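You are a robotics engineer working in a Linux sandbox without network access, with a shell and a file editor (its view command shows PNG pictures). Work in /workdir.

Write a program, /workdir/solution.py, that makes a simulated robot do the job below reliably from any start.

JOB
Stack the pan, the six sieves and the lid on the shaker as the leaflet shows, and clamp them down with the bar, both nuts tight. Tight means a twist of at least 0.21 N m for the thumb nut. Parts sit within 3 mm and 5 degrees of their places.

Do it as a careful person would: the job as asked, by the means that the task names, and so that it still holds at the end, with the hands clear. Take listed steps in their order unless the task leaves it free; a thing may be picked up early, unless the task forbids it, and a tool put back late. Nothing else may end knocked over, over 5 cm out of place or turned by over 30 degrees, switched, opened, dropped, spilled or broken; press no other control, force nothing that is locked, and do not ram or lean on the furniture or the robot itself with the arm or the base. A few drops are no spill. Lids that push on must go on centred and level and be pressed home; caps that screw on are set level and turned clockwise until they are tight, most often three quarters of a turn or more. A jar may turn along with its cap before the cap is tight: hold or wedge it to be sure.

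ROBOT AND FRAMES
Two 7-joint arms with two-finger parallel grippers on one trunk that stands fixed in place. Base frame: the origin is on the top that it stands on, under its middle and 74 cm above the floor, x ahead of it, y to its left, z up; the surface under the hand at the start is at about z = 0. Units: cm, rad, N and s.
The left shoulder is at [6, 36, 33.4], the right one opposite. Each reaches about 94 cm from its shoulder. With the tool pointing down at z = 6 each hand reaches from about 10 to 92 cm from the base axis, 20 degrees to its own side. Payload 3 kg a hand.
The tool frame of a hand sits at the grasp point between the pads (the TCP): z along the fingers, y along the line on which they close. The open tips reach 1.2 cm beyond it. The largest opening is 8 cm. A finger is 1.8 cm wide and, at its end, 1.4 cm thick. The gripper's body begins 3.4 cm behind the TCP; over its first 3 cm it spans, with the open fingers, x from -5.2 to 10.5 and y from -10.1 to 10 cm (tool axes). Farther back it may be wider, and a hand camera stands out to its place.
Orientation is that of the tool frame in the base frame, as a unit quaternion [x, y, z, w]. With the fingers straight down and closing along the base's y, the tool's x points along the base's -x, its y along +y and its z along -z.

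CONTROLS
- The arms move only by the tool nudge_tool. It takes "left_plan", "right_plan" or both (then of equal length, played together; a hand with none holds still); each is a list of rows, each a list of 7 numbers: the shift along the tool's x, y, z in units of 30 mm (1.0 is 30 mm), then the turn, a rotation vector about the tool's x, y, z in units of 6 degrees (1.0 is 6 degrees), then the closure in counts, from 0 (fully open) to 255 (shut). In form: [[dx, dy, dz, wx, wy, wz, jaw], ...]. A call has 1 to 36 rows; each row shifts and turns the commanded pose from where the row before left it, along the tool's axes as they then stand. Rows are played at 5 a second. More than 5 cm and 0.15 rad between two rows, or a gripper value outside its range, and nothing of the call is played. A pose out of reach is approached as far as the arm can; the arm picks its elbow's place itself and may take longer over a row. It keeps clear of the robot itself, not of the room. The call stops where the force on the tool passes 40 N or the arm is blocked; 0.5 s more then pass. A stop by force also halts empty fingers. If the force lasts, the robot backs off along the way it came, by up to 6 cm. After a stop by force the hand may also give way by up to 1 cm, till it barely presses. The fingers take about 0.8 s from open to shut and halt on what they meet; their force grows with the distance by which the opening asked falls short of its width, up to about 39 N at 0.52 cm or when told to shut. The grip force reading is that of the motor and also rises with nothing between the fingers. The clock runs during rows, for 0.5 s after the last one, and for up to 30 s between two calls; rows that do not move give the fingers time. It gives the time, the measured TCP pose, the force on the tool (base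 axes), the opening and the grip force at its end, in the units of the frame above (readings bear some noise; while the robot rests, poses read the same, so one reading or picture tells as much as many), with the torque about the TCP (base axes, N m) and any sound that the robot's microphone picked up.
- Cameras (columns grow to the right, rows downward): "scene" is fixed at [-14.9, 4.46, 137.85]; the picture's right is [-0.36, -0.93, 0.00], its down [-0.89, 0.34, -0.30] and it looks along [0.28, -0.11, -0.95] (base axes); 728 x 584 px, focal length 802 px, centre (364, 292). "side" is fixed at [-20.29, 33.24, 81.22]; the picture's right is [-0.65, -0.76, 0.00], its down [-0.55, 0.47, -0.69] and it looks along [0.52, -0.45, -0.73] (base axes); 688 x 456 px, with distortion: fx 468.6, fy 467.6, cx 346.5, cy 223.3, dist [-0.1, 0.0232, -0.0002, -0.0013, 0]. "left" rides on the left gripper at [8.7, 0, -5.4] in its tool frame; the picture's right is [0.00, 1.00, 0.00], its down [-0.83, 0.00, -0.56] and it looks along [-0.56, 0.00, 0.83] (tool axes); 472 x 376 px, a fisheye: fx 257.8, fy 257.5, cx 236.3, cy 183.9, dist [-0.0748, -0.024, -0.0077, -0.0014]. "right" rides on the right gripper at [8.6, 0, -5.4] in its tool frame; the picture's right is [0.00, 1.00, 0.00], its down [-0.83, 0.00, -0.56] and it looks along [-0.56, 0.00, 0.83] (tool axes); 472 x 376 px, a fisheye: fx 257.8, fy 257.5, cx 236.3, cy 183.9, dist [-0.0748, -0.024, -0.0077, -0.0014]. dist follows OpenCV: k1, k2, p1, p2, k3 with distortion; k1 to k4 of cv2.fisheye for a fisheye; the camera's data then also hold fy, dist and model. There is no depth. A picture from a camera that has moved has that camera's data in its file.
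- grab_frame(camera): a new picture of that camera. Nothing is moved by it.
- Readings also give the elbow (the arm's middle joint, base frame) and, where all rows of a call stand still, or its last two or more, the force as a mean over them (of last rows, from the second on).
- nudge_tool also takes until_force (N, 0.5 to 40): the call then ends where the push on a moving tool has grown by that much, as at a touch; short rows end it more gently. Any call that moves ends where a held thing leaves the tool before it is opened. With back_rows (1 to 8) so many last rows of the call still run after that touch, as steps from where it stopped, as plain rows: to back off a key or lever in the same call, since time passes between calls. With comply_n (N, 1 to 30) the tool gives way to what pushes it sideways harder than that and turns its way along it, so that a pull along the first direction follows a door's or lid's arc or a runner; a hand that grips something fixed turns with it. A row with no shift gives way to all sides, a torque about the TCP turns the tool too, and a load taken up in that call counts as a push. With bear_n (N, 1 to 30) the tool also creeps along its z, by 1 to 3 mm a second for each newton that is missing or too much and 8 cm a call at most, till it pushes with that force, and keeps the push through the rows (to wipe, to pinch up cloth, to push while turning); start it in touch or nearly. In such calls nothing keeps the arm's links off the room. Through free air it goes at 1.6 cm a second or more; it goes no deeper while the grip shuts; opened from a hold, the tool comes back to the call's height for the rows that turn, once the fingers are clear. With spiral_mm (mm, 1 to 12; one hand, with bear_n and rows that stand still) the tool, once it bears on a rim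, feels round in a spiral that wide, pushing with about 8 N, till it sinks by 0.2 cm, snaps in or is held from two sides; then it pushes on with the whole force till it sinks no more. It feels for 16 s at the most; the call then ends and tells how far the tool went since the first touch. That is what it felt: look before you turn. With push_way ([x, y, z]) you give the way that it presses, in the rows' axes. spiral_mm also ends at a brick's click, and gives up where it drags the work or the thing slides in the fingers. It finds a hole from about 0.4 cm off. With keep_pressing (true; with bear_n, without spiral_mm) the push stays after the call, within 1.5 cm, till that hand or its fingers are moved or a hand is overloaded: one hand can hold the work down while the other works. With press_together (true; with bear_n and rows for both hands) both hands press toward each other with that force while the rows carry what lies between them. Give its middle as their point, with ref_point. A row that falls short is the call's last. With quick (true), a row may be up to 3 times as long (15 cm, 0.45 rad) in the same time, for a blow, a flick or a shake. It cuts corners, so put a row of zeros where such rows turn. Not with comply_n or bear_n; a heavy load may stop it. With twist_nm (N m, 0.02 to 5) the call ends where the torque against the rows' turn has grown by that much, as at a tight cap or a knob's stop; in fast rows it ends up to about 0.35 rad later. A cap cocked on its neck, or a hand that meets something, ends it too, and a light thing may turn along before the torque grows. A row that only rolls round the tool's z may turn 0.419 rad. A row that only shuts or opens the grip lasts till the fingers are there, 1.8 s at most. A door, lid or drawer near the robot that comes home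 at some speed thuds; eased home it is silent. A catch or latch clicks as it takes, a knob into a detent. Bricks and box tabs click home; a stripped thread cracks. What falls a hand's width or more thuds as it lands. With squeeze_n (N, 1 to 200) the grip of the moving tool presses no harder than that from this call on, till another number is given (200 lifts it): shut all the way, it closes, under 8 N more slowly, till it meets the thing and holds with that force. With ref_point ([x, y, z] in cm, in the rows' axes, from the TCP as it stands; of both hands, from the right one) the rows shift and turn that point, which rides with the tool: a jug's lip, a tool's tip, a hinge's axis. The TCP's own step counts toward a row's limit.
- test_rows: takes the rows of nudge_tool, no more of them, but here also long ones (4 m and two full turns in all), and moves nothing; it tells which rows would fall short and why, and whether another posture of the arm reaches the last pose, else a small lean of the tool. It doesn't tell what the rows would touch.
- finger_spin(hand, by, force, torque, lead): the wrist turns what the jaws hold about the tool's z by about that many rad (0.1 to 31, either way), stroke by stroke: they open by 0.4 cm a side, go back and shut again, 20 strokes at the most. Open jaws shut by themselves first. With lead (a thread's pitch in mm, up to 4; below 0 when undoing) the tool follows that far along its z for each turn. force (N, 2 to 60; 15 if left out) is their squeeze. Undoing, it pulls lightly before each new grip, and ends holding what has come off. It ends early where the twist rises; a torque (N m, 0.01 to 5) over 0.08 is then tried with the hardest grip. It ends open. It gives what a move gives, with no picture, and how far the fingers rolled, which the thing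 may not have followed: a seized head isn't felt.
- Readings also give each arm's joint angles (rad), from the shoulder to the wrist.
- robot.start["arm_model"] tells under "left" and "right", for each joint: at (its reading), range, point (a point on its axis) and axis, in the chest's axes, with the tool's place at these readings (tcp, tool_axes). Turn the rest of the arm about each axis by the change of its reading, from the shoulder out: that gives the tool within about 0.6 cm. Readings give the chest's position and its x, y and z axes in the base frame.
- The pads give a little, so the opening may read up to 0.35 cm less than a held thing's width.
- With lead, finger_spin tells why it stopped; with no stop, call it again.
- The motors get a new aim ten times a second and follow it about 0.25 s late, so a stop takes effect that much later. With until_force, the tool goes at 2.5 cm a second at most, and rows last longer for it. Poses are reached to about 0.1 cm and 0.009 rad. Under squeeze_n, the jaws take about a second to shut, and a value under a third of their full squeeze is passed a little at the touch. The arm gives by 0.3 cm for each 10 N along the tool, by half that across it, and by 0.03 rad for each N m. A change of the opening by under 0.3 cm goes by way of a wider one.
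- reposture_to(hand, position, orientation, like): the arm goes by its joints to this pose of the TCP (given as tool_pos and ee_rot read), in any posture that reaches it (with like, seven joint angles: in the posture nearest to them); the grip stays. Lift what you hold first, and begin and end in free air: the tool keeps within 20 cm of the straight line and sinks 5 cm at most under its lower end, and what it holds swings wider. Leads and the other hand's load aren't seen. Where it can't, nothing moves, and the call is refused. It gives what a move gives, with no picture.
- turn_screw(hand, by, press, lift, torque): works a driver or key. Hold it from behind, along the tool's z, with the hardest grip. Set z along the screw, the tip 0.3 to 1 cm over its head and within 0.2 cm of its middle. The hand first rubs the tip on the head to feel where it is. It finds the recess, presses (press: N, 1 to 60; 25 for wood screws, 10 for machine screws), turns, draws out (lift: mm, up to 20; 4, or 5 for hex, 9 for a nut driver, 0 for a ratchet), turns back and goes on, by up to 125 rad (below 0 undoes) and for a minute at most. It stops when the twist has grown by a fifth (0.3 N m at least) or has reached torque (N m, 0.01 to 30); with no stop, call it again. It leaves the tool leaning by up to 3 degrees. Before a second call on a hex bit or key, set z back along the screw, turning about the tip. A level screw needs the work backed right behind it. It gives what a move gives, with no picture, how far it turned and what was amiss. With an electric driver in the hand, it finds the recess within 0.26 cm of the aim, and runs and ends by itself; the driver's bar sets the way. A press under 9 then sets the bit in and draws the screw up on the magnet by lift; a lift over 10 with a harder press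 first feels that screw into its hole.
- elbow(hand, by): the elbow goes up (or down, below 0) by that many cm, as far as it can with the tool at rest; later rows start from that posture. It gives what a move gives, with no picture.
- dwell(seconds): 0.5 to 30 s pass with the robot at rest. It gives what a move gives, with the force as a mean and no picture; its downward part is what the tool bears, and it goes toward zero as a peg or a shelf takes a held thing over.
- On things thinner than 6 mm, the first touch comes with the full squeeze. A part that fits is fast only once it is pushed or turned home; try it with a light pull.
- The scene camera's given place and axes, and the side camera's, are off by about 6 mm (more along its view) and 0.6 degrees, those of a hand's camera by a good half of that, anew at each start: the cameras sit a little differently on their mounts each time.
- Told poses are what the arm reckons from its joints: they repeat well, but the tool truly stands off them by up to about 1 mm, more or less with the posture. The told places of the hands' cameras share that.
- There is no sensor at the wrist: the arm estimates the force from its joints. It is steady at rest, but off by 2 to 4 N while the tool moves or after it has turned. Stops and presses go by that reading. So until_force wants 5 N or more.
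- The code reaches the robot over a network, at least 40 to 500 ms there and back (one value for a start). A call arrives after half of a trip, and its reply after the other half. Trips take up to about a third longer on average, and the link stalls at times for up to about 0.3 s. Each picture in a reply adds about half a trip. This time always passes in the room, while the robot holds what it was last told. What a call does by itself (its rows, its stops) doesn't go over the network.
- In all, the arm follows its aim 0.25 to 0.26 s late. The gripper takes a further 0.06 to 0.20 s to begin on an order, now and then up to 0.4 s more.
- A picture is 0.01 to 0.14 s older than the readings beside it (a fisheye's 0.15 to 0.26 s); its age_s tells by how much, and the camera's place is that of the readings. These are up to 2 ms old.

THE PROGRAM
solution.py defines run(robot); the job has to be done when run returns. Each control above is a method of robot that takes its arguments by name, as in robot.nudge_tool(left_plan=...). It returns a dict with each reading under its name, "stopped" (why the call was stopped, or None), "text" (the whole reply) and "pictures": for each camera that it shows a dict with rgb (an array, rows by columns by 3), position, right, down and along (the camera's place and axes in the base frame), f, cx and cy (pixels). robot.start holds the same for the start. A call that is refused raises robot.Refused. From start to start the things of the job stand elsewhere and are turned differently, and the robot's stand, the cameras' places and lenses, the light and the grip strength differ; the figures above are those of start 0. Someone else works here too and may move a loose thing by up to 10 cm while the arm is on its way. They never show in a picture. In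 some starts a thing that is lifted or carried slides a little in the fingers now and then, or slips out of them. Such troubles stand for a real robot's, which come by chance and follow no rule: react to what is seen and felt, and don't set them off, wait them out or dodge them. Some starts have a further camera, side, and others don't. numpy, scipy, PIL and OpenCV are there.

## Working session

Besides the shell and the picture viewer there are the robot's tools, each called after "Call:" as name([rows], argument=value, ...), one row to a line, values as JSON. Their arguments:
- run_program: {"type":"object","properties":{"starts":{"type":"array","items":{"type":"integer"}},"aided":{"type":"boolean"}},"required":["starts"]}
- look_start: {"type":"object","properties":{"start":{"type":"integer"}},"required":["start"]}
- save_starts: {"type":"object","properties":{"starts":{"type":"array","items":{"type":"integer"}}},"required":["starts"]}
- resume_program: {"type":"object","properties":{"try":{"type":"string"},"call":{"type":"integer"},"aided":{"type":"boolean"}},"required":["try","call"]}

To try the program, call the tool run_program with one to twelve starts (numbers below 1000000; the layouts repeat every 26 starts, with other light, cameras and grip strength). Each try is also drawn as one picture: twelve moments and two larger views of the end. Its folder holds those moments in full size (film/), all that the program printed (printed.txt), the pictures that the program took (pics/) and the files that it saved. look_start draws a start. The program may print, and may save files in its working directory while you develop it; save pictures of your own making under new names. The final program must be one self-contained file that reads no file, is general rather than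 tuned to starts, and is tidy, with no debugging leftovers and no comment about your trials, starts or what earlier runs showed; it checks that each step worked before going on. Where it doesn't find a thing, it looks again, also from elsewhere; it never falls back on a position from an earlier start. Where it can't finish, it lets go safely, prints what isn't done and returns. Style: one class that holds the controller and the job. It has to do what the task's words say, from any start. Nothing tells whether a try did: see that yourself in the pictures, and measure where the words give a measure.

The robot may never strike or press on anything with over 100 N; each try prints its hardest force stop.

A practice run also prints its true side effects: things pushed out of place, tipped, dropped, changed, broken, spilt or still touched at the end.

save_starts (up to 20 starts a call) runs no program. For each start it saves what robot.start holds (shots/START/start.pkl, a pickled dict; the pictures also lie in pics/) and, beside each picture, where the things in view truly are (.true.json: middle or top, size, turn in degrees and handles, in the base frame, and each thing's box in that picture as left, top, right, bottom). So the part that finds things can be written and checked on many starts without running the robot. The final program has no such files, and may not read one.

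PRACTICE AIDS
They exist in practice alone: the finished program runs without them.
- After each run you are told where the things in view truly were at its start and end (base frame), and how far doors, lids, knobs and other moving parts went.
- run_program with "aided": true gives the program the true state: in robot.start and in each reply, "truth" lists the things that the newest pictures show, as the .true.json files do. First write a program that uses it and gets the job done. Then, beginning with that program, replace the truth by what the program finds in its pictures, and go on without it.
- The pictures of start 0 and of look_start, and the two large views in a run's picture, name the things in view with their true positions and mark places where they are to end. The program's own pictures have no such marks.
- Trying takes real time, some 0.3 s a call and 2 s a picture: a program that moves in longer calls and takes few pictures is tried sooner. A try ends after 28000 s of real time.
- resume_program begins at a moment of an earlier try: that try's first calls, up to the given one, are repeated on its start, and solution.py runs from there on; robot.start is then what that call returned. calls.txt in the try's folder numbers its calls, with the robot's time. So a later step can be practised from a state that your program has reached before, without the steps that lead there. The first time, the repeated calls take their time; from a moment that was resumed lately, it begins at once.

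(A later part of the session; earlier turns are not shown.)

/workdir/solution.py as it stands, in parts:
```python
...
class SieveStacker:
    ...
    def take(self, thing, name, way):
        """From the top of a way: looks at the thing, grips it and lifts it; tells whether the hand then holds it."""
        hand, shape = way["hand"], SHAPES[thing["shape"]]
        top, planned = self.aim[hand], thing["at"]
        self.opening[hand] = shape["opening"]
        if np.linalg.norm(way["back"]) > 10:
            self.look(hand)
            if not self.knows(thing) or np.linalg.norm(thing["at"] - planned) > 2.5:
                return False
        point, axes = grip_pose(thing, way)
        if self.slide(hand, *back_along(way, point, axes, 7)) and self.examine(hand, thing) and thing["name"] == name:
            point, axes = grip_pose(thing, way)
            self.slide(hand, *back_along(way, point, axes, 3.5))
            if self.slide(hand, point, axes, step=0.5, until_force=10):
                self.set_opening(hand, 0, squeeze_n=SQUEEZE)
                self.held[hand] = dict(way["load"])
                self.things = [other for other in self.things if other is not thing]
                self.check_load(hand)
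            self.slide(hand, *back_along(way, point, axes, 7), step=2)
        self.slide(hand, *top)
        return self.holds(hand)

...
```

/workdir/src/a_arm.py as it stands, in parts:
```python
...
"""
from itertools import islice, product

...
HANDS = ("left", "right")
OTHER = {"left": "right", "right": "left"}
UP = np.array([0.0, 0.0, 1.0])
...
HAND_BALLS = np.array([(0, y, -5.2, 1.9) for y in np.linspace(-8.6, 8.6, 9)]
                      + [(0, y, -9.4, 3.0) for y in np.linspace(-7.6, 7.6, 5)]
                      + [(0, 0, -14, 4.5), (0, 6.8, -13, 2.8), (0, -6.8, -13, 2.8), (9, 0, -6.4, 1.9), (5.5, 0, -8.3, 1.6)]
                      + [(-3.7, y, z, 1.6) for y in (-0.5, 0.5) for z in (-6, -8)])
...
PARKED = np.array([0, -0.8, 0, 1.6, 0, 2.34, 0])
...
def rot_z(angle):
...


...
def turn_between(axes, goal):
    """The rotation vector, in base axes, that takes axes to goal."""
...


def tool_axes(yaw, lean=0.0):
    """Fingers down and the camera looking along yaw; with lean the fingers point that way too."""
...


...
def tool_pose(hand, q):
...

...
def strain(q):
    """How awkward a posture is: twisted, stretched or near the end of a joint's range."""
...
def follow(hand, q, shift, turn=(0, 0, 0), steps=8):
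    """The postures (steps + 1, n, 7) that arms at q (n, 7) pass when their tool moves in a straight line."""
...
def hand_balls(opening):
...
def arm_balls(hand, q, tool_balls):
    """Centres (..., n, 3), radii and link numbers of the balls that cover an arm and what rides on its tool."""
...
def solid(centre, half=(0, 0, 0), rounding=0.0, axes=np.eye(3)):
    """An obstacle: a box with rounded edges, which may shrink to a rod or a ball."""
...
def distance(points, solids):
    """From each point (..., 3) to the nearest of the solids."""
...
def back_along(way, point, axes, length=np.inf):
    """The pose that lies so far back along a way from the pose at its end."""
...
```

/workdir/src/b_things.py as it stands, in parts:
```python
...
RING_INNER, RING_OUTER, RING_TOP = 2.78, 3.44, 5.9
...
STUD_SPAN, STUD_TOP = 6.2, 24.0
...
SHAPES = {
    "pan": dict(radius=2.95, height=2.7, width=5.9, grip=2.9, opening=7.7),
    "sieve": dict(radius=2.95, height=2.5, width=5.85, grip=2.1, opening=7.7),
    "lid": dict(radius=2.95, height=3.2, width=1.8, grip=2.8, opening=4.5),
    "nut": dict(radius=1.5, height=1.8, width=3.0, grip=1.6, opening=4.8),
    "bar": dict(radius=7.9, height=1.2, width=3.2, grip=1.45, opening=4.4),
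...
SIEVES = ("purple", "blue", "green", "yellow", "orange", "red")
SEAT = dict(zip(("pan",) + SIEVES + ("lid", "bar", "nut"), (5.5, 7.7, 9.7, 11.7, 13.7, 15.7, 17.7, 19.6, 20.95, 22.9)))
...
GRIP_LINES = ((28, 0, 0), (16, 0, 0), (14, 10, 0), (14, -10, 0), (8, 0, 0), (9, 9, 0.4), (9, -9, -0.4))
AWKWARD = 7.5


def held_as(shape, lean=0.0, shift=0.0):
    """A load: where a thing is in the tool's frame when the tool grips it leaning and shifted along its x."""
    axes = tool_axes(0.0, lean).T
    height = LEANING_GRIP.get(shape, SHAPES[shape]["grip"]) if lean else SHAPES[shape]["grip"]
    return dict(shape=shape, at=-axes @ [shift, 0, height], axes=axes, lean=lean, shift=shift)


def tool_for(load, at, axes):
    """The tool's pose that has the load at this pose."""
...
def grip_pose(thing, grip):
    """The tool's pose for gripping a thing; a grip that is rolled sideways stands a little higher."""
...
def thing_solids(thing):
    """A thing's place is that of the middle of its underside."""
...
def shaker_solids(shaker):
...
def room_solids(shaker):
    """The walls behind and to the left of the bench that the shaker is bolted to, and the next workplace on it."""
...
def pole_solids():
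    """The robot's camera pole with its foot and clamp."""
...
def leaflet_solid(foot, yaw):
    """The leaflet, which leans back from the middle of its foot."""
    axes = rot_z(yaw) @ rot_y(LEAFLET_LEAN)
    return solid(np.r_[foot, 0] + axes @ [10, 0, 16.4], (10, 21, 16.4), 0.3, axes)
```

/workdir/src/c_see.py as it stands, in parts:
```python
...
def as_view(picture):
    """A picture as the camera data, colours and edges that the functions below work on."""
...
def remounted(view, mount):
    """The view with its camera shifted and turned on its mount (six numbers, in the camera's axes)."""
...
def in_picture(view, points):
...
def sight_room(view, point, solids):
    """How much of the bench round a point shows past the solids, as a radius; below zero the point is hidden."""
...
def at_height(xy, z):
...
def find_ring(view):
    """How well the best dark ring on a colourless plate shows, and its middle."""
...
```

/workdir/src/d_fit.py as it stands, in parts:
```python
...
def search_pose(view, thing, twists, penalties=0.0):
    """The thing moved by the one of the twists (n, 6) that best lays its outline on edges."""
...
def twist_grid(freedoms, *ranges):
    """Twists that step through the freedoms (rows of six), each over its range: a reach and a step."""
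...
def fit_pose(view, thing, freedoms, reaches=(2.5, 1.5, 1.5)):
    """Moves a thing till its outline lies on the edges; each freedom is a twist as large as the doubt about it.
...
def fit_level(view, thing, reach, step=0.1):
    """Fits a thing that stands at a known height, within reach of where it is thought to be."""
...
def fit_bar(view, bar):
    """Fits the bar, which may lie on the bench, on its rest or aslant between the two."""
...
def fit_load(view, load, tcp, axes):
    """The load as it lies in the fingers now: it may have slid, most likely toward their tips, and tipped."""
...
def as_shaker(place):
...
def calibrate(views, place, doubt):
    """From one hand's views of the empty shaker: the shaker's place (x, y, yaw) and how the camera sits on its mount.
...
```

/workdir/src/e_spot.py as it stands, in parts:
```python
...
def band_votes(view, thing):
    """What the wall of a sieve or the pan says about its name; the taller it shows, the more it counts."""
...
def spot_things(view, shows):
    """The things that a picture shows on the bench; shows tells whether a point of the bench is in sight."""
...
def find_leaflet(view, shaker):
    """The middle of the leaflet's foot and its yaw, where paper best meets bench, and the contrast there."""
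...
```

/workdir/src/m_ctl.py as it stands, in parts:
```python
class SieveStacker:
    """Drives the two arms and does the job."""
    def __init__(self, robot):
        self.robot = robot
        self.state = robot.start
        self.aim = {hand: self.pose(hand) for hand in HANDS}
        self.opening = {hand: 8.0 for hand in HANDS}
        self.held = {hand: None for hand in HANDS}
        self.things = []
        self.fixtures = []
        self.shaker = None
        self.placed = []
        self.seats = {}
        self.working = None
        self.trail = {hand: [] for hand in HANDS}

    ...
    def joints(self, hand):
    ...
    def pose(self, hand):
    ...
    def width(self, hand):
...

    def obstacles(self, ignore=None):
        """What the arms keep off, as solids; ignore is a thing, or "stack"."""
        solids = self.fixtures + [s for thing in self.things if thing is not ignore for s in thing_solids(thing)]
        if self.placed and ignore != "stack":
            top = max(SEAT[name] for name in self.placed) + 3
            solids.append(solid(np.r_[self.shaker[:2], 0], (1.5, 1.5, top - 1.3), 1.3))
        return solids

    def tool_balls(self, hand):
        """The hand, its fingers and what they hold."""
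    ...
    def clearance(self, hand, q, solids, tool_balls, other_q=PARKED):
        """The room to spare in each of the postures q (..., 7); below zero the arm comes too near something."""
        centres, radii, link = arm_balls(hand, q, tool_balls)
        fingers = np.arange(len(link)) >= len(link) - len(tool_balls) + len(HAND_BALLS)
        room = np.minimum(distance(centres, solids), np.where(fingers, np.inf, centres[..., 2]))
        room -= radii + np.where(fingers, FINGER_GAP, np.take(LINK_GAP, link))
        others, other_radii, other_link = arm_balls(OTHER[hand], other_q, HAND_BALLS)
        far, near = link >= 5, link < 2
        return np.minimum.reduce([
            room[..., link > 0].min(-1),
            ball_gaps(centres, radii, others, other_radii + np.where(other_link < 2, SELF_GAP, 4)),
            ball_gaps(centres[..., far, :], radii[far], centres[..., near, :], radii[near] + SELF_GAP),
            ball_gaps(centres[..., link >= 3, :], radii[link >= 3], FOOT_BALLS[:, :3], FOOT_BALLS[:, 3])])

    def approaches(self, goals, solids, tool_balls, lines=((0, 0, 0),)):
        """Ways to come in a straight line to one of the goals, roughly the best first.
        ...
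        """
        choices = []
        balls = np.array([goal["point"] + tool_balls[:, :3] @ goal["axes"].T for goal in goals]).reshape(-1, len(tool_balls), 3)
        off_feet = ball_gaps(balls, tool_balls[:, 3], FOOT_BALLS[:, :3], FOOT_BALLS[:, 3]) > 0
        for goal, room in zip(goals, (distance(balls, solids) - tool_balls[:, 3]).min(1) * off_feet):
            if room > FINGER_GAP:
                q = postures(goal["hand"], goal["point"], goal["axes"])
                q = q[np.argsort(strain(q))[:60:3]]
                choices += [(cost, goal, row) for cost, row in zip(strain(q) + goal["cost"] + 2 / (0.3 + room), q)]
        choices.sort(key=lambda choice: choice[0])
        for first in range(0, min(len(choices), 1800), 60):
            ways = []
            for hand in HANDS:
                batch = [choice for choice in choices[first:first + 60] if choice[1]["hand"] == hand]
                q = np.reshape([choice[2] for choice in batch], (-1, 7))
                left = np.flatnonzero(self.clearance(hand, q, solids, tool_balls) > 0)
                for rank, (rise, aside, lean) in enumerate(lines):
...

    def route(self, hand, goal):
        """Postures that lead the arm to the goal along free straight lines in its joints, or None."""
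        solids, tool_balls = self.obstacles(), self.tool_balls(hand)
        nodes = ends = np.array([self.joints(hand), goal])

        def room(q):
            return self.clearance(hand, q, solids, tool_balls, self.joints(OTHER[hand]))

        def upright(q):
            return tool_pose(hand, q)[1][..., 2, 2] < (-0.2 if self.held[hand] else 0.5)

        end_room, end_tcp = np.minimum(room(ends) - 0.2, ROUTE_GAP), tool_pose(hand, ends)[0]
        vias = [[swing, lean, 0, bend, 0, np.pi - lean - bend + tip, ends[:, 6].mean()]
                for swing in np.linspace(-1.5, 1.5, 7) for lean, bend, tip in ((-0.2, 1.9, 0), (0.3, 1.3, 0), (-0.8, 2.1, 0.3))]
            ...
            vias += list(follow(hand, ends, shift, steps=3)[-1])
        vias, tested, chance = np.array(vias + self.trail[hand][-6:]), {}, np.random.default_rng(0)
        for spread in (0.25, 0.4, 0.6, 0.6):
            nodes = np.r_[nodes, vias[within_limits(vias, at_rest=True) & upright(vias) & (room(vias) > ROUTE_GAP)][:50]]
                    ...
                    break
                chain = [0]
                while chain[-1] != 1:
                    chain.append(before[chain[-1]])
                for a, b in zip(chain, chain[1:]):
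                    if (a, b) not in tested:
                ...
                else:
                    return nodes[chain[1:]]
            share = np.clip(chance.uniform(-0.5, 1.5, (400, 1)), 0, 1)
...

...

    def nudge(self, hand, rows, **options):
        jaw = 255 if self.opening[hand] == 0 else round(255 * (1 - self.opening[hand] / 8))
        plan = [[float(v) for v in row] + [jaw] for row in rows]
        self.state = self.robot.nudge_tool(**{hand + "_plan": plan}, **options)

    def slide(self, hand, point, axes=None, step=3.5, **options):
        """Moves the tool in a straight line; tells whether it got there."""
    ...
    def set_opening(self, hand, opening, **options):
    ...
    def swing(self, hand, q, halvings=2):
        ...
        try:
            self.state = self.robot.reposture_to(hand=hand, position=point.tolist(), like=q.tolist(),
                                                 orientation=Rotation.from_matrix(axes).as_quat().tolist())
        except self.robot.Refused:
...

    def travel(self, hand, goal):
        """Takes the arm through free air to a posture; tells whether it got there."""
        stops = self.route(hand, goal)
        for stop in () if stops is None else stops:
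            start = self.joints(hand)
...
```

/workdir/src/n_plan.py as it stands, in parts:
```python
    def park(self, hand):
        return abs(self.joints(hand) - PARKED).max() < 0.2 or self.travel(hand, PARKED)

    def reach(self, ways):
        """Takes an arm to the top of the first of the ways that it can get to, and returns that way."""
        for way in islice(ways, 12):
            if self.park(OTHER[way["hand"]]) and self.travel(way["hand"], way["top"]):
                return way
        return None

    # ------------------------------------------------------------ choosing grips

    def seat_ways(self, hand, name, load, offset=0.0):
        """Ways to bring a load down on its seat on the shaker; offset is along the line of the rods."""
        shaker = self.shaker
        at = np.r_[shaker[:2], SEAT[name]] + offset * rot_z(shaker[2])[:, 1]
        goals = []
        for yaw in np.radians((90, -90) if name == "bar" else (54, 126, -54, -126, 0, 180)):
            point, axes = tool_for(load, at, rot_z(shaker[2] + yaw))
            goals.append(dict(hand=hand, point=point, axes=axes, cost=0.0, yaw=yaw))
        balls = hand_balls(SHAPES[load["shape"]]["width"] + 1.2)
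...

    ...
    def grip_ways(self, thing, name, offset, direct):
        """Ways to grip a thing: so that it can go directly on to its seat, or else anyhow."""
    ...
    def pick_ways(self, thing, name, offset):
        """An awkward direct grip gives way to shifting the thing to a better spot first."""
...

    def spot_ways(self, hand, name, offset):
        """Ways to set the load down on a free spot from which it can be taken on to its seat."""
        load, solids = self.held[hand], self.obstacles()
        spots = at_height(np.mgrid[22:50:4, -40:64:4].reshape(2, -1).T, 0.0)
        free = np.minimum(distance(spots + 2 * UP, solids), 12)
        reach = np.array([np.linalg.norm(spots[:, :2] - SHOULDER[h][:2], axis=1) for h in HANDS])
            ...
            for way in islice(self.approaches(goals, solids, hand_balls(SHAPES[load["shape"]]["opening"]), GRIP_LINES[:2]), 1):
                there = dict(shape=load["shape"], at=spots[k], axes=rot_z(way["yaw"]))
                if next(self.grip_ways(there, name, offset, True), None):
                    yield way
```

```bash
cd /workdir; python - <<'E'
s=open('src/b_things.py').read()
s=s.replace("(10, 21, 16.4), 0.3, axes)","(10, 21, 16.4), 1.0, axes)")
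s=s.replace('''AWKWARD = 7.5
''','''AWKWARD = 7.5

# What is put on the shaker, in order: its name and its offset along the line of the rods.
STEPS = [(name, 0.0) for name in ("pan", *SIEVES, "lid", "bar")] + [("nut", STUD_SPAN), ("nut", -STUD_SPAN)]
# How far over its seat a part is clear of all that it could land on, and the level shifts that feel for the seat.
CLEAR = {"bar": 3.7, "nut": 1.8}
FEELERS = [(0, 0, 0)] + [radius * rot_z(angle)[:, 0] for radius, angles in ((0.2, (0, 180, 90, 270)), (0.38, range(45, 360, 90)))
                         for angle in np.radians(angles)]
SQUEEZE = 30
NUT_TORQUE, NUT_PITCH, NUT_HOME = 0.3, 1.25, 22.1
''')
s=s.replace('''def held_as(''','''def shape_of(name):
    return "sieve" if name in SIEVES else name


def held_as(''')
open('src/b_things.py','w').write(s)

s=open('src/m_ctl.py').read()
s=s.replace('''        self.fixtures = []
        self.shaker = None
''','''        self.fixtures = pole_solids()
        self.mounts = {camera: np.zeros(6) for camera in (*HANDS, "scene")}
        self.shaker = None
        self.shaker_for = {}
        self.failed = []
''')
s=s.replace('''            solids.append(solid(np.r_[self.shaker[:2], 0], (1.5, 1.5, top - 1.3), 1.3))''','''            half = (1.5, STUD_SPAN if "bar" in self.placed else 1.5, top - 1.3)
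            solids.append(solid(np.r_[self.shaker[:2], 0], half, 1.3, rot_z(self.shaker[2])))''')
s=s.replace("arm_balls(OTHER[hand], other_q, HAND_BALLS)","arm_balls(OTHER[hand], other_q, hand_balls(8))")
s=s.replace('''                choices += [(cost, goal, row) for cost, row in zip(strain(q) + goal["cost"] + 2 / (0.3 + room), q)]''',
'''                setbacks = sum(2 * (abs(q - top).max(1) < 1.0) for hand, top in self.failed if hand == goal["hand"])
                choices += [(cost, goal, row) for cost, row in zip(strain(q) + goal["cost"] + 2 / (0.3 + room) + setbacks, q)]''')
s=s.replace('''        def upright(q):
            return tool_pose(hand, q)[1][..., 2, 2] < (-0.2 if self.held[hand] else 0.5)
''','''        def upright(q):
            tcp, axes = tool_pose(hand, q)
            return (axes[..., 2, 2] < -0.2) & (tcp[..., 2] < ceiling) if self.held[hand] else axes[..., 2, 2] < 0.5
''')
s=s.replace('''        vias, tested, chance = np.array(vias + self.trail[hand][-6:]), {}, np.random.default_rng(0)
''','''        vias, tested, chance = np.array(vias + self.trail[hand][-6:]), {}, np.random.default_rng(len(self.failed))
''')
s=s.replace('''    def route(self, hand, goal):
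        """Postures that lead the arm to the goal along free straight lines in its joints, or None."""''','''    def line_is_free(self, hand, point, axes, ignore=None):
        start, start_axes = self.aim[hand]
        path = follow(hand, self.joints(hand)[None], point - start, turn_between(start_axes, axes))
        room = self.clearance(hand, path, self.obstacles(ignore), hand_balls(self.opening[hand] or self.width(hand)))
        return room.min() > -0.25

    def route(self, hand, goal, ceiling):
        """Postures that lead the arm to the goal along free straight lines in its joints, or None.

        A load is carried no higher than the ceiling.
        """''')
s=s.replace('''        self.state = self.robot.nudge_tool(**{hand + "_plan": plan}, **options)
''','''        self.take_reply(hand, self.robot.nudge_tool(**{hand + "_plan": plan}, **options))
''')
s=s.replace('''    def nudge(self''','''    def take_reply(self, hand, reply):
        self.state = reply
        if self.held[hand] and ("left the tool" in (reply["stopped"] or "") or self.width(hand) < 0.5):
            print(f"The {self.held[hand]['shape']} slipped out of the {hand} hand.")
            self.held[hand] = None

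    def nudge(self''')
s=s.replace('''            self.state = self.robot.reposture_to(hand=hand, position=point.tolist(), like=q.tolist(),
                                                 orientation=Rotation.from_matrix(axes).as_quat().tolist())''','''            self.take_reply(hand, self.robot.reposture_to(hand=hand, position=point.tolist(), like=q.tolist(),
                                                          orientation=Rotation.from_matrix(axes).as_quat().tolist()))''')
s=s.replace('''        stops = self.route(hand, goal)
''','''        stops = self.route(hand, goal, 42) if self.held[hand] else None
        if stops is None:
            stops = self.route(hand, goal, np.inf)
''')
open('src/m_ctl.py','w').write(s)

s=open('src/n_plan.py').read()
s=s.replace('''        return abs(self.joints(hand) - PARKED).max() < 0.2 or self.travel(hand, PARKED)
''','''        return any(abs(self.joints(hand) - PARKED).max() < 0.2 or self.travel(hand, PARKED) for _ in range(2))
''')
s=s.replace('''        for way in islice(ways, 12):
            if self.park(OTHER[way["hand"]]) and self.travel(way["hand"], way["top"]):
                return way
        return None
''','''        loads, known = dict(self.held), len(self.failed)
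        for way in islice(ways, 40):
            hand = way["hand"]
            if any(failed == hand and abs(top - way["top"]).max() < 0.3 for failed, top in self.failed[known:]):
                continue
            there = self.park(OTHER[hand]) and self.travel(hand, way["top"])
            if self.held[hand] is not loads[hand]:
                return None
            if there:
                return way
            self.failed.append((hand, way["top"]))
            if len(self.failed) > known + 6:
                break
        return None
''')
s=s.replace('''    # ------------------------------------------------------------ choosing grips
''','''    # ------------------------------------------------------------ choosing views, grips and spots

    def view_ways(self, target, heights, hands=HANDS, yaws=range(0, 360, 30)):
        """Ways to a pose from which a hand's camera looks aslant at a target."""
        goals = []
        for hand, height, yaw, slant in product(hands, heights, np.radians(yaws), (0.6, 0.9, 0.3)):
            point = np.r_[target[:2], height] - (slant * (height + 5.4 - target[2]) - 8.7) * rot_z(yaw)[:, 0]
            cost = height / 20 + 4 * abs(slant - 0.7) + 0.5 * (hand != self.working)
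            goals.append(dict(hand=hand, point=point, axes=tool_axes(yaw), cost=cost))
        return self.approaches(goals, self.obstacles(), hand_balls(8))
''')
s=s.replace('''        shaker = self.shaker
        at = np.r_[shaker[:2], SEAT[name]] + offset * rot_z(shaker[2])[:, 1]
        goals = []
''','''        at, goals = self.seat_place(hand, name, offset), []
''').replace("rot_z(shaker[2] + yaw))\n            goals.append(dict(hand=hand, point=point, axes=axes, cost=0.0, yaw=yaw))","rot_z(self.shaker[2] + yaw))\n            goals.append(dict(hand=hand, point=point, axes=axes, cost=0.0, yaw=self.shaker[2] + yaw))")
s=s.replace('''    def seat_ways(''','''    def seat_place(self, hand, name, offset=0.0):
        """Where a part's underside belongs, as that arm reckons it."""
        shaker = self.shaker_for.get(hand, self.shaker)
        return np.r_[shaker[:2], SEAT[name]] + offset * rot_z(shaker[2])[:, 1]

    def seat_ways(''')
s=s.replace('''        spots = at_height(np.mgrid[22:50:4, -40:64:4].reshape(2, -1).T, 0.0)
''','''        spots = at_height(np.mgrid[-10:20:4, -40:44:4].reshape(2, -1).T + self.shaker[:2], 0.0)
''')
s=s.replace('''there = dict(shape=load["shape"], at=spots[k], axes=rot_z(way["yaw"]))''','''there = dict(shape=load["shape"], at=spots[k], axes=rot_z(way["yaw"] * (load["shape"] == "bar")))''')
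s=s.replace('''                if next(self.grip_ways(there, name, offset, True), None):
                    yield way''','''                if name is None or next(self.grip_ways(there, name, offset, True), None):
                    yield dict(way, thing=there)''')
s=s.replace('''"""Ways to set the load down on a free spot from which it can be taken on to its seat."""''','''"""Ways to set the load down on a free spot; with a name, one from which it can be taken on to that seat."""''')
s=s.replace("def spot_ways(self, hand, name, offset):","def spot_ways(self, hand, name=None, offset=0.0):")
open('src/n_plan.py','w').write(s)
E
cat > src/o_look.py <<'E'

    # ------------------------------------------------------------ looking

    def picture(self, camera):
        """A new view from a camera, with the solids that may block it."""
        view = remounted(as_view(self.robot.grab_frame(camera=camera)["pictures"][camera]), self.mounts[camera])
        view["arms"] = [solid((6, y, 0), (0, 0, 12), 8.0) for y in (36, -36)]
        for hand in HANDS:
            centres, radii, _ = arm_balls(hand, self.joints(hand), self.tool_balls(hand))
            view["arms"] += [solid(centre, rounding=radius) for centre, radius in zip(centres, radii)]
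        return view

    def look(self, camera):
        view = self.picture(camera)
        self.note(view)
        return view

    def note(self, view):
        """Brings the list of things up to date with a view."""
        screens = view["arms"] + self.obstacles(loose=False)
        by_hand = view["model"] == "fisheye"

        def blur(at):
            return np.linalg.norm(at - view["origin"]) ** 2 / (100 * view["origin"][2]) if by_hand else 0.6

        def shows(at):
            return at[0] > -3 and blur(at) < 1.3 and sight_room(view, at, screens) > 0

        unseen = list(self.things)
        for found in spot_things(view, shows):
            if found["shape"] == "bar" and blur(found["at"]) < 0.55:
                found = fit_bar(view, found)
            elif found["shape"] in ("sieve", "lid", "nut"):
                found = fit_level(view, found, 0.45, 0.15)
            thing = next((old for old in unseen if same_thing(old, found)), None)
            if thing is None:
                thing = dict(found, votes={}, blur=np.inf, sightings=0)
                self.things.append(thing)
            unseen = [old for old in unseen if old is not thing]
            doubt = blur(found["at"])
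            if doubt < 1.3 * thing["blur"] or np.linalg.norm((found["at"] - thing["at"])[:2]) > 2 * doubt + 0.5:
                thing.update(shape=found["shape"], at=found["at"], axes=found["axes"], blur=doubt)
            thing["sightings"] += 1 + by_hand
            if found["shape"] == "sieve" and by_hand:
                for name, votes in band_votes(view, found).items():
                    thing["votes"][name] = thing["votes"].get(name, 0) + votes
            name_thing(thing)
        for thing in unseen:
            radius = min(SHAPES[thing["shape"]]["radius"], 5)
            rim = thing["at"] + (radius + 1) * rot_z(np.arange(6.0))[:, :, 0]
            if (by_hand and thing["shape"] not in ("rest", "tin") and blur(thing["at"]) < 0.55 and in_picture(view, rim).all()
                    and sight_room(view, thing["at"] + 1.5 * UP, screens) > radius + 0.5):
                self.forget(thing)

    def knows(self, thing):
        return any(other is thing for other in self.things)

    def forget(self, thing):
        self.things = [other for other in self.things if other is not thing]

    def locate_shaker(self):
        """Finds the shaker and the leaflet in the scene camera, and tells whether it did."""
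        for hand in HANDS:
            self.park(hand)
        view = self.picture("scene")
        contrast, ring = find_ring(view)
        if contrast < 0.3:
            return False
        self.shaker = np.r_[ring, 0.0]
        foot, _ = find_leaflet(view, self.shaker)
        self.set_fixtures(foot)
        self.note(view)
        views = []
        for hand in HANDS:
            views += self.calibrate_hand(hand, foot)
        if not self.shaker_for:
            return False
        shift = np.r_[self.shaker[:2] - ring, 0]
        self.mounts["scene"][:3] = shift @ view["axes"]
        self.set_fixtures(foot + shift)
        self.things = []
        for view in [remounted(view, self.mounts["scene"])] + views:
            self.note(view)
        return True

    def set_fixtures(self, leaflet):
        self.fixtures = (pole_solids() + shaker_solids(self.shaker) + room_solids(self.shaker)
                         + [leaflet_solid(leaflet[:2], leaflet[2])])

    def calibrate_hand(self, hand, leaflet):
        """Looks at the shaker from all sides and then from between its rods; returns the views, put right."""
        views, start, doubt = [], self.shaker, 0.2 if self.shaker_for else 1.5
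        self.working = hand
        for yaw in range(0, 360, 90):
            if self.reach(self.view_ways(np.r_[self.shaker[:2], RING_TOP], (32, 40), [hand], (yaw, yaw - 30, yaw + 30))):
                views.append(self.picture(hand))
        place, mount, matched = calibrate(views, start, doubt)
        if matched >= 2 or (matched and self.shaker_for):
            if not self.shaker_for:
                self.shaker = place
                self.set_fixtures(leaflet)
            self.shaker_for[hand] = place
            way = self.reach(chain(*(self.seat_ways(hand, "pan", held_as("pan", lean)) for lean in (0, -np.pi / 4))))
            if way:
                self.opening[hand] = 7.0
                for height in (12, 4.5):
                    self.slide(hand, way["point"] + height * UP)
                    views.append(self.picture(hand))
                self.slide(hand, way["point"] + way["back"])
                self.shaker_for[hand], mount, _ = calibrate(views, start, doubt)
            self.mounts[hand] = mount
        return [remounted(view, self.mounts[hand]) for view in views]

    def look_at(self, target, heights):
        way = self.reach(self.view_ways(target, heights))
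        if way:
            self.look(way["hand"])

    def searches(self):
        """Looks from ever more places, pausing after each."""
        yield
        yield from self.read_bands()
        for hand in HANDS:
            self.park(hand)
        for camera in ("scene", *HANDS):
            self.look(camera)
        yield
        yield from self.read_bands()
        for y, x in product((-15, 15, -40, 40), (-18, 0, 22)):
            self.look_at(np.r_[self.shaker[:2] + (x, y), 0], (30, 40))
            yield
            yield from self.read_bands()

    def read_bands(self):
        """Looks closely at each sieve or pan that has no name yet, pausing after each look."""
        for thing, heights in product(list(self.things), ((18, 26), (30, 40))):
            if thing["name"] is None and thing.get("reads", 0) < 4 and self.knows(thing):
                thing["reads"] = thing.get("reads", 0) + 1
                self.look_at(thing["at"], heights)
                yield

    def find(self, name):
        for _ in self.searches():
            found = [thing for thing in self.things if thing["name"] == name and thing.get("misses", 0) < 6]
            if found:
                return max(found, key=lambda thing: min(thing["sightings"], 6) - 2 * thing.get("misses", 0))
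        return None
E
cat >> src/e_spot.py <<'E'


def same_thing(known, found):
    apart = np.linalg.norm((known["at"] - found["at"])[:2])
    if {known["shape"], found["shape"]} & {"bar", "rest", "tin"}:
        return known["shape"] == found["shape"] and apart < (3 if found["shape"] == "tin" else np.inf if found["shape"] == "rest" else 4)
    return apart < 2.5


def name_thing(thing):
    """A sieve or the pan gets its name once the votes on its wall are clear."""
    thing["name"] = thing["shape"]
    if thing["shape"] in ("sieve", "pan"):
        votes = thing["votes"]
        name = max(votes, key=votes.get, default=None)
        thing["name"] = name if name and 3 * votes[name] - 2 * sum(votes.values()) > 7 else None
        thing["shape"] = "pan" if thing["name"] == "pan" else "sieve"
E
cat > src/p_job.py <<'E'

    # ------------------------------------------------------------ picking up and setting down

    def examine(self, hand, thing):
        """Measures a thing from close by; tells whether it is there, and what it was taken for."""
        name, view = thing["name"], self.look(hand)
        if not self.knows(thing) or thing["name"] != name:
            return False
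        fit = fit_bar(view, thing) if name == "bar" else fit_level(view, thing, 0.6)
        if fit["match"] < 0.4:
            self.forget(thing)
            return False
        thing.update(at=fit["at"], axes=fit["axes"])
        return True

    def grip(self, hand, thing, way):
        """From close above a thing: goes down and shuts the fingers on it; tells whether they hold it properly."""
        point, axes = grip_pose(thing, way)
        self.slide(hand, *back_along(way, point, axes, 3.5))
        if not self.slide(hand, point, axes, step=0.5, until_force=10):
            return False
        self.set_opening(hand, 0, squeeze_n=SQUEEZE)
        if abs(self.width(hand) + 0.1 - SHAPES[thing["shape"]]["width"]) > 0.4:
            self.set_opening(hand, SHAPES[thing["shape"]]["opening"])
            return False
        tcp, axes = self.pose(hand)
        self.held[hand] = dict(way["load"], at=(thing["at"] - tcp) @ axes * [1, 0, 1], thing=thing)
        return True

    def take(self, thing, way):
        """From the top of a way: looks at the thing, grips it and lifts it; tells whether the hand then holds it."""
        hand, name = way["hand"], thing["name"]
        top = self.aim[hand]
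        self.working, self.opening[hand] = hand, SHAPES[thing["shape"]]["opening"]

        def in_reach(back):
            point, axes = grip_pose(thing, way)
            return (self.knows(thing) and thing["name"] == name and np.linalg.norm(point - way["point"]) < 3
                    and np.linalg.norm(turn_between(axes, way["axes"])) < 0.3
                    and self.line_is_free(hand, *back_along(way, point, axes, back), thing))

        if np.linalg.norm(way["back"]) > 10:
            self.look(hand)
        if in_reach(7):
            low = back_along(way, *grip_pose(thing, way), 7)
            if self.slide(hand, *low) and self.examine(hand, thing) and in_reach(0):
                if self.grip(hand, thing, way):
                    self.forget(thing)
                else:
                    self.failed.append((hand, way["top"]))
                self.slide(hand, *back_along(way, *grip_pose(thing, way), 7), step=2)
            self.slide(hand, *top)
        return self.held[hand] is not None

    def check_load(self, hand, view):
        self.held[hand].update(fit_load(view, self.held[hand], *self.pose(hand)))

    def let_go(self, hand, opening):
        self.held[hand] = None
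        self.set_opening(hand, opening)

    def set_aside(self, hand, name=None, offset=0.0):
        """Sets the load down on a free spot of the bench."""
        for _ in range(4):
            load = self.held[hand]
            way = load and self.reach(chain(self.spot_ways(hand, name, offset), self.spot_ways(hand)))
            if not way:
                continue
            self.check_load(hand, self.look(hand))
            point, axes = tool_for(load, way["at"], rot_z(way["yaw"]))
            if distance(way["at"] + 2 * UP, self.obstacles()) < SHAPES[load["shape"]]["radius"] + 1:
                continue
            top = self.aim[hand]
            self.slide(hand, point + 4.5 * UP, axes)
            self.slide(hand, point + 1.2 * UP, step=0.5, until_force=10)
            self.slide(hand, point - 0.8 * UP, step=0.15, until_force=8)
            if self.held[hand]:
                self.let_go(hand, SHAPES[load["shape"]]["opening"])
                self.things.append(dict(load["thing"], **way["thing"], shifted=True, misses=0))
            self.slide(hand, *top)

    def fetch(self, name, offset):
        """Picks a part up so that it can go on to its seat, shifting it first where needed; returns the hand."""
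        for _ in range(12):
            thing = self.find(name)
            if thing is None:
                break
            way = self.reach(self.pick_ways(thing, name, offset))
            if not way or not self.take(thing, way):
                thing["misses"] = thing.get("misses", 0) + (1 if way else 3)
            elif way["direct"]:
                return way["hand"]
            else:
                self.set_aside(way["hand"], name, offset)
        return None

    # ------------------------------------------------------------ seating

    def aim_at_seat(self, hand, name, offset, view):
        """The seat's place, measured on what lies below where that shows."""
        at = self.seat_place(hand, name, offset)
        if name in ("bar", "nut") or self.held[hand]["lean"]:
            return at
        below = as_shaker(self.shaker_for.get(hand, self.shaker))
        if self.placed:
            below = dict(shape=shape_of(self.placed[-1]), at=self.seat_place(hand, self.placed[-1]), axes=np.eye(3))
        fit = fit_level(view, below, 0.3)
        return np.r_[fit["at"][:2], at[2]] if fit["match"] > 0.4 else at

    def feel_for_seat(self, hand, point, clear):
        """Lowers the load till it touches; where that is too high, it tries round about and ends at the lowest place."""
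        heights = []

        def touch(shift):
            self.slide(hand, point + shift + clear * UP, step=1.0)
            if self.held[hand]:
                self.slide(hand, point + shift - UP, step=0.15, until_force=8)
            return self.pose(hand)[0][2] - point[2]

        for shift in FEELERS:
            heights.append(touch(shift))
            if not self.held[hand] or heights[-1] < 0.18 or heights[-1] < max(heights) - 0.3:
                return
            clear = max(heights) + 0.6
            self.slide(hand, point + shift + clear * UP)
            if np.ptp(heights) > 0.3:
                break
        touch(FEELERS[np.argmin(heights) if np.ptp(heights) > 0.3 else 0])

    def inspect_seat(self, hand, name, at, yaw):
        """From above a seat: the part as it lies there, if it does, and whether it sits right."""
        view = self.picture(hand)
        part = dict(shape=shape_of(name), at=at, axes=rot_z(yaw * (name == "bar")))
        lifts = twist_grid(np.eye(6)[:3], (1.2, 0.15), (1.2, 0.15), (0.6, 0.3)) + [0, 0, 0.6, 0, 0, 0]
        fits = [fit_pose(view, guess, np.diag([0.2, 0.2, 0.15, 0.04, 0.04, 0.02]))
                for guess in (fit_level(view, part, 0.3), search_pose(view, part, lifts))]
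        fit = fits[1] if fits[1]["match"] > fits[0]["match"] + 0.05 else fits[0]
        off, tilt = fit["at"] - at, np.arccos(min(fit["axes"][2, 2], 1))
        if fit["match"] < 0.35:
            return None, False
        return fit, np.hypot(*off[:2]) < 0.35 and off[2] < 0.28 and tilt < 0.06

    def seat(self, hand, name, offset):
        """Takes the load to the shaker and seats it; tells whether it sits right."""
        load = self.held[hand]
        way = self.reach(self.seat_ways(hand, name, load, offset))
        if not way:
            self.set_aside(hand, name, offset)
            return False
        top, over, seated = self.aim[hand], way["point"] + min(7, way["back"][2]) * UP, False
        for _ in range(4):
            at = self.seat_place(hand, name, offset)
            self.slide(hand, over)
            if self.held[hand]:
                view = self.picture(hand)
                self.check_load(hand, view)
                at = self.aim_at_seat(hand, name, offset, view)
                point, axes = tool_for(self.held[hand], at, rot_z(way["yaw"]))
                self.slide(hand, point + CLEAR.get(name, 1.3) * UP, axes)
                self.feel_for_seat(hand, point, CLEAR.get(name, 1.3))
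            if name == "nut" and self.held[hand]:
                self.held[hand] = None
                self.tighten(hand, 8)
            self.let_go(hand, SHAPES[load["shape"]]["width"] + 1.2)
            self.slide(hand, self.aim[hand][0] * [1, 1, 0] + over * UP, step=1.5)
            self.slide(hand, over, way["axes"])
            part, seated = self.inspect_seat(hand, name, at - (name == "nut") * (SEAT["nut"] - NUT_HOME) * UP, way["yaw"])
            if seated or part is None:
                break
            again = dict(way, load=held_as(load["shape"], load["lean"], load["shift"]), roll=0, spin=way["yaw"])
            if not self.grip(hand, dict(load["thing"], at=part["at"], axes=np.eye(3)), again):
                break
        self.slide(hand, self.aim[hand][0] * [1, 1, 0] + over * UP)
        self.slide(hand, *top)
        self.set_aside(hand, name, offset)
        return seated

    def tighten(self, hand, calls):
        """Turns the nut between the fingers till it is tight; returns how far it turned, or None if it never got tight."""
        turned = 0.0
        for _ in range(calls):
            self.state = self.robot.finger_spin(hand=hand, by=20, force=15, torque=NUT_TORQUE, lead=NUT_PITCH)
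            self.aim[hand], self.opening[hand] = self.pose(hand), self.width(hand)
            turned += self.state["fingers rolled"]
            if "rose to the torque" in (self.state["stopped"] or ""):
                return turned
        return None

    def retighten(self, offset):
        """Goes back to a nut and turns it as far as it then goes; returns what tighten returns."""
        way = self.reach(chain(*(self.seat_ways(hand, "nut", held_as("nut"), offset) for hand in (self.working, OTHER[self.working]))))
        if not way:
            return None
        hand, turned = way["hand"], None
        top, self.opening[hand] = self.aim[hand], SHAPES["nut"]["opening"]
        self.slide(hand, way["point"] + 2.5 * UP)
        if self.slide(hand, way["point"] - (SEAT["nut"] - NUT_HOME) * UP, step=0.5, until_force=10):
            turned = self.tighten(hand, 4)
        self.slide(hand, self.aim[hand][0] + 5 * UP, step=1.5)
        self.slide(hand, *top)
        return turned

    # ------------------------------------------------------------ the job

    def install(self, name, offset):
        for _ in range(5):
            hand = self.fetch(name, offset)
            if hand is None:
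                return False
            if self.seat(hand, name, offset):
                self.placed.append(name)
                return True
        return False

    def clamp(self):
        """Tightening one nut rocks the bar under the other, so they take turns till one needs no more."""
        for offset in (STUD_SPAN, -STUD_SPAN) * 3:
            turned = self.retighten(offset)
            if turned is not None and turned < 1.0:
                return True
        return False

    def work(self):
        """Does the job; returns what is left undone."""
        if not any(self.locate_shaker() for _ in range(2)):
            return "the shaker was not found, so nothing is stacked"
        for name, offset in STEPS:
            if not self.install(name, offset):
                return "not in place: " + ", ".join(name for name, _ in STEPS[len(self.placed):])
        return None if self.clamp() else "the nuts are not known to be tight"

    def run(self):
        try:
            undone = self.work()
        except self.robot.Refused as refusal:
            undone = f"the robot refused a move ({refusal}) after: {', '.join(self.placed) or 'nothing'}"
        for hand in HANDS:
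            self.set_aside(hand)
            self.park(hand)
        print(f"Not done: {undone}." if undone else "The stack is built and clamped.")


def run(robot):
    SieveStacker(robot).run()
E
python - <<'E'
s=open('/workdir/src/m_ctl.py').read()
s=s.replace('''    def obstacles(self, ignore=None):
        """What the arms keep off, as solids; ignore is a thing, or "stack"."""
        solids = self.fixtures + [s for thing in self.things if thing is not ignore for s in thing_solids(thing)]''','''    def obstacles(self, ignore=None, loose=True):
        """What the arms keep off, as solids; ignore is a thing, or "stack"."""
        solids = self.fixtures + [s for thing in self.things if loose and thing is not ignore for s in thing_solids(thing)]''')
s=s.replace("chain = [0]","stops = [0]").replace("while chain[-1] != 1","while stops[-1] != 1").replace("chain.append(before[chain[-1]])","stops.append(before[stops[-1]])").replace("zip(chain, chain[1:])","zip(stops, stops[1:])").replace("nodes[chain[1:]]","nodes[stops[1:]]")
open('/workdir/src/m_ctl.py','w').write(s)
s=open('/workdir/src/a_arm.py').read()
s=s.replace("import islice, product","import chain, islice, product")
open('/workdir/src/a_arm.py','w').write(s)
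E
cd dev; python - <<'E'
from logs import *
l=load('017_start4')[24]; print({k:v for k,v in l['state'].items() if not k.startswith(('left_','right_','chest'))})
E
```

```text
{'stopped': 'the twist at the wrist rose to the torque asked for', 'text': 'clock: 577.8\nleft_tool_pos: [30.95, 2.74, 23.87]\nleft_ee_rot: [0.624, 0.781, -0.001, 0.001]\nleft_force: [-0.1, -0.3, -0.7]\nleft_mean force: [-0.33, -0.49, -0.53]\nleft_moment: [-0.11, 0.02, -0.05]\nleft_width: 4.54\nleft_grip_force: 0.0\nleft_joint angles: [0.588, -0.274, 0.344, 2.62, 0.133, 0.784, -0.52]\nleft_elbow: [3.52, 34.29, 65.9]\nright_tool_pos: [26.88, -35.99, 62.03]\nright_ee_rot: [-0.001, 1.0, 0.0, 0.0]\nright_force: [-0.1, -3.0, -0.4]\nright_mean force: [-0.13, -2.95, -0.39]\nright_moment: [0.33, 0.11, 0.08]\nright_width: 3.01\nright_grip_force: 0.1\nright_joint angles: [0.003, -0.899, -0.002, 2.049, -0.002, 1.991, 0.0]\nright_elbow: [-13.58, -36.1, 59.5]\nchest position: [0.01, -0.01, 33.4]\nchest axes: [[1.0, 0.0, 0.0], [0.0, 1.0, 0.0], [0.0, 0.0, 1.0]]\nfingers rolled: 10.647\nstrokes: 7\nstopped: the twist at the wrist rose to the torque asked for', 'clock': 577.8, 'fingers rolled': 10.647, 'strokes': 7, 'truth': [{'name': 'catch pan', 'centre': [31.0, -3.5, 6.8], 'size': [5.9, 5.9, 2.7], 'yaw': -58.0, 'tilt': 0, 'foot_top_z': [5.5, 8.2]}, {'name': 'purple sieve', 'centre': [31.0, -3.5, 8.9], 'size': [5.9, 5.9, 2.5], 'yaw': 176.0, 'tilt': 0, 'foot_top_z': [7.7, 10.2]}, {'name': 'blue sieve', 'centre': [31.0, -3.5, 10.9], 'size': [5.9, 5.9, 2.5], 'yaw': 39.0, 'tilt': 0, 'foot_top_z': [9.7, 12.2]}, {'name': 'green sieve', 'centre': [31.0, -3.5, 12.9], 'size': [5.9, 5.9, 2.5], 'yaw': 75.0, 'tilt': 0, 'foot_top_z': [11.7, 14.2]}, {'name': 'yellow sieve', 'centre': [31.0, -3.5, 14.9], 'size': [5.9, 5.9, 2.5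], 'yaw': 153.0, 'tilt': 0, 'foot_top_z': [13.7, 16.2]}, {'name': 'orange sieve', 'centre': [31.0, -3.5, 16.9], 'size': [5.9, 5.9, 2.5], 'yaw': -68.0, 'tilt': 0, 'foot_top_z': [15.6, 18.1]}, {'name': 'red sieve', 'centre': [31.0, -3.5, 18.9], 'size': [5.9, 5.9, 2.5], 'yaw': 40.0, 'tilt': 0, 'foot_top_z': [17.6, 20.1]}, {'name': 'sieve lid', 'centre': [31.1, -3.5, 21.1], 'size': [5.9, 5.9, 3.2], 'yaw': -101.0, 'tilt': 0, 'foot_top_z': [19.5, 22.7]}, {'name': 'clamp bar', 'centre': [31.0, -3.5, 21.6], 'size': [15.4, 3.2, 1.2], 'yaw': -90.0, 'tilt': 0, 'foot_top_z': [20.9, 22.2]}, {'name': 'thumb nut', 'centre': [31.0, 2.7, 23.0], 'size': [3.0, 3.0, 1.8], 'yaw': 1.0, 'tilt': 0, 'foot_top_z': [22.1, 23.9]}, {'name': 'thumb nut', 'centre': [52.6, -29.9, 0.9], 'size': [3.0, 3.0, 1.8], 'yaw': 125.0, 'tilt': 0, 'foot_top_z': [0.0, 1.8]}, {'name': 'bar rest', 'centre': [43.0, 20.0, 0.7], 'size': [9.2, 5.0, 1.4], 'yaw': -90.0, 'tilt': 0, 'foot_top_z': [0.0, 1.4]}, {'name': 'leaflet', 'centre': [61.9, -3.5, 13.3], 'size': [42.0, 19.3, 26.5], 'yaw': -90.0, 'tilt': 0, 'foot_top_z': [0.0, 26.5]}]}
```

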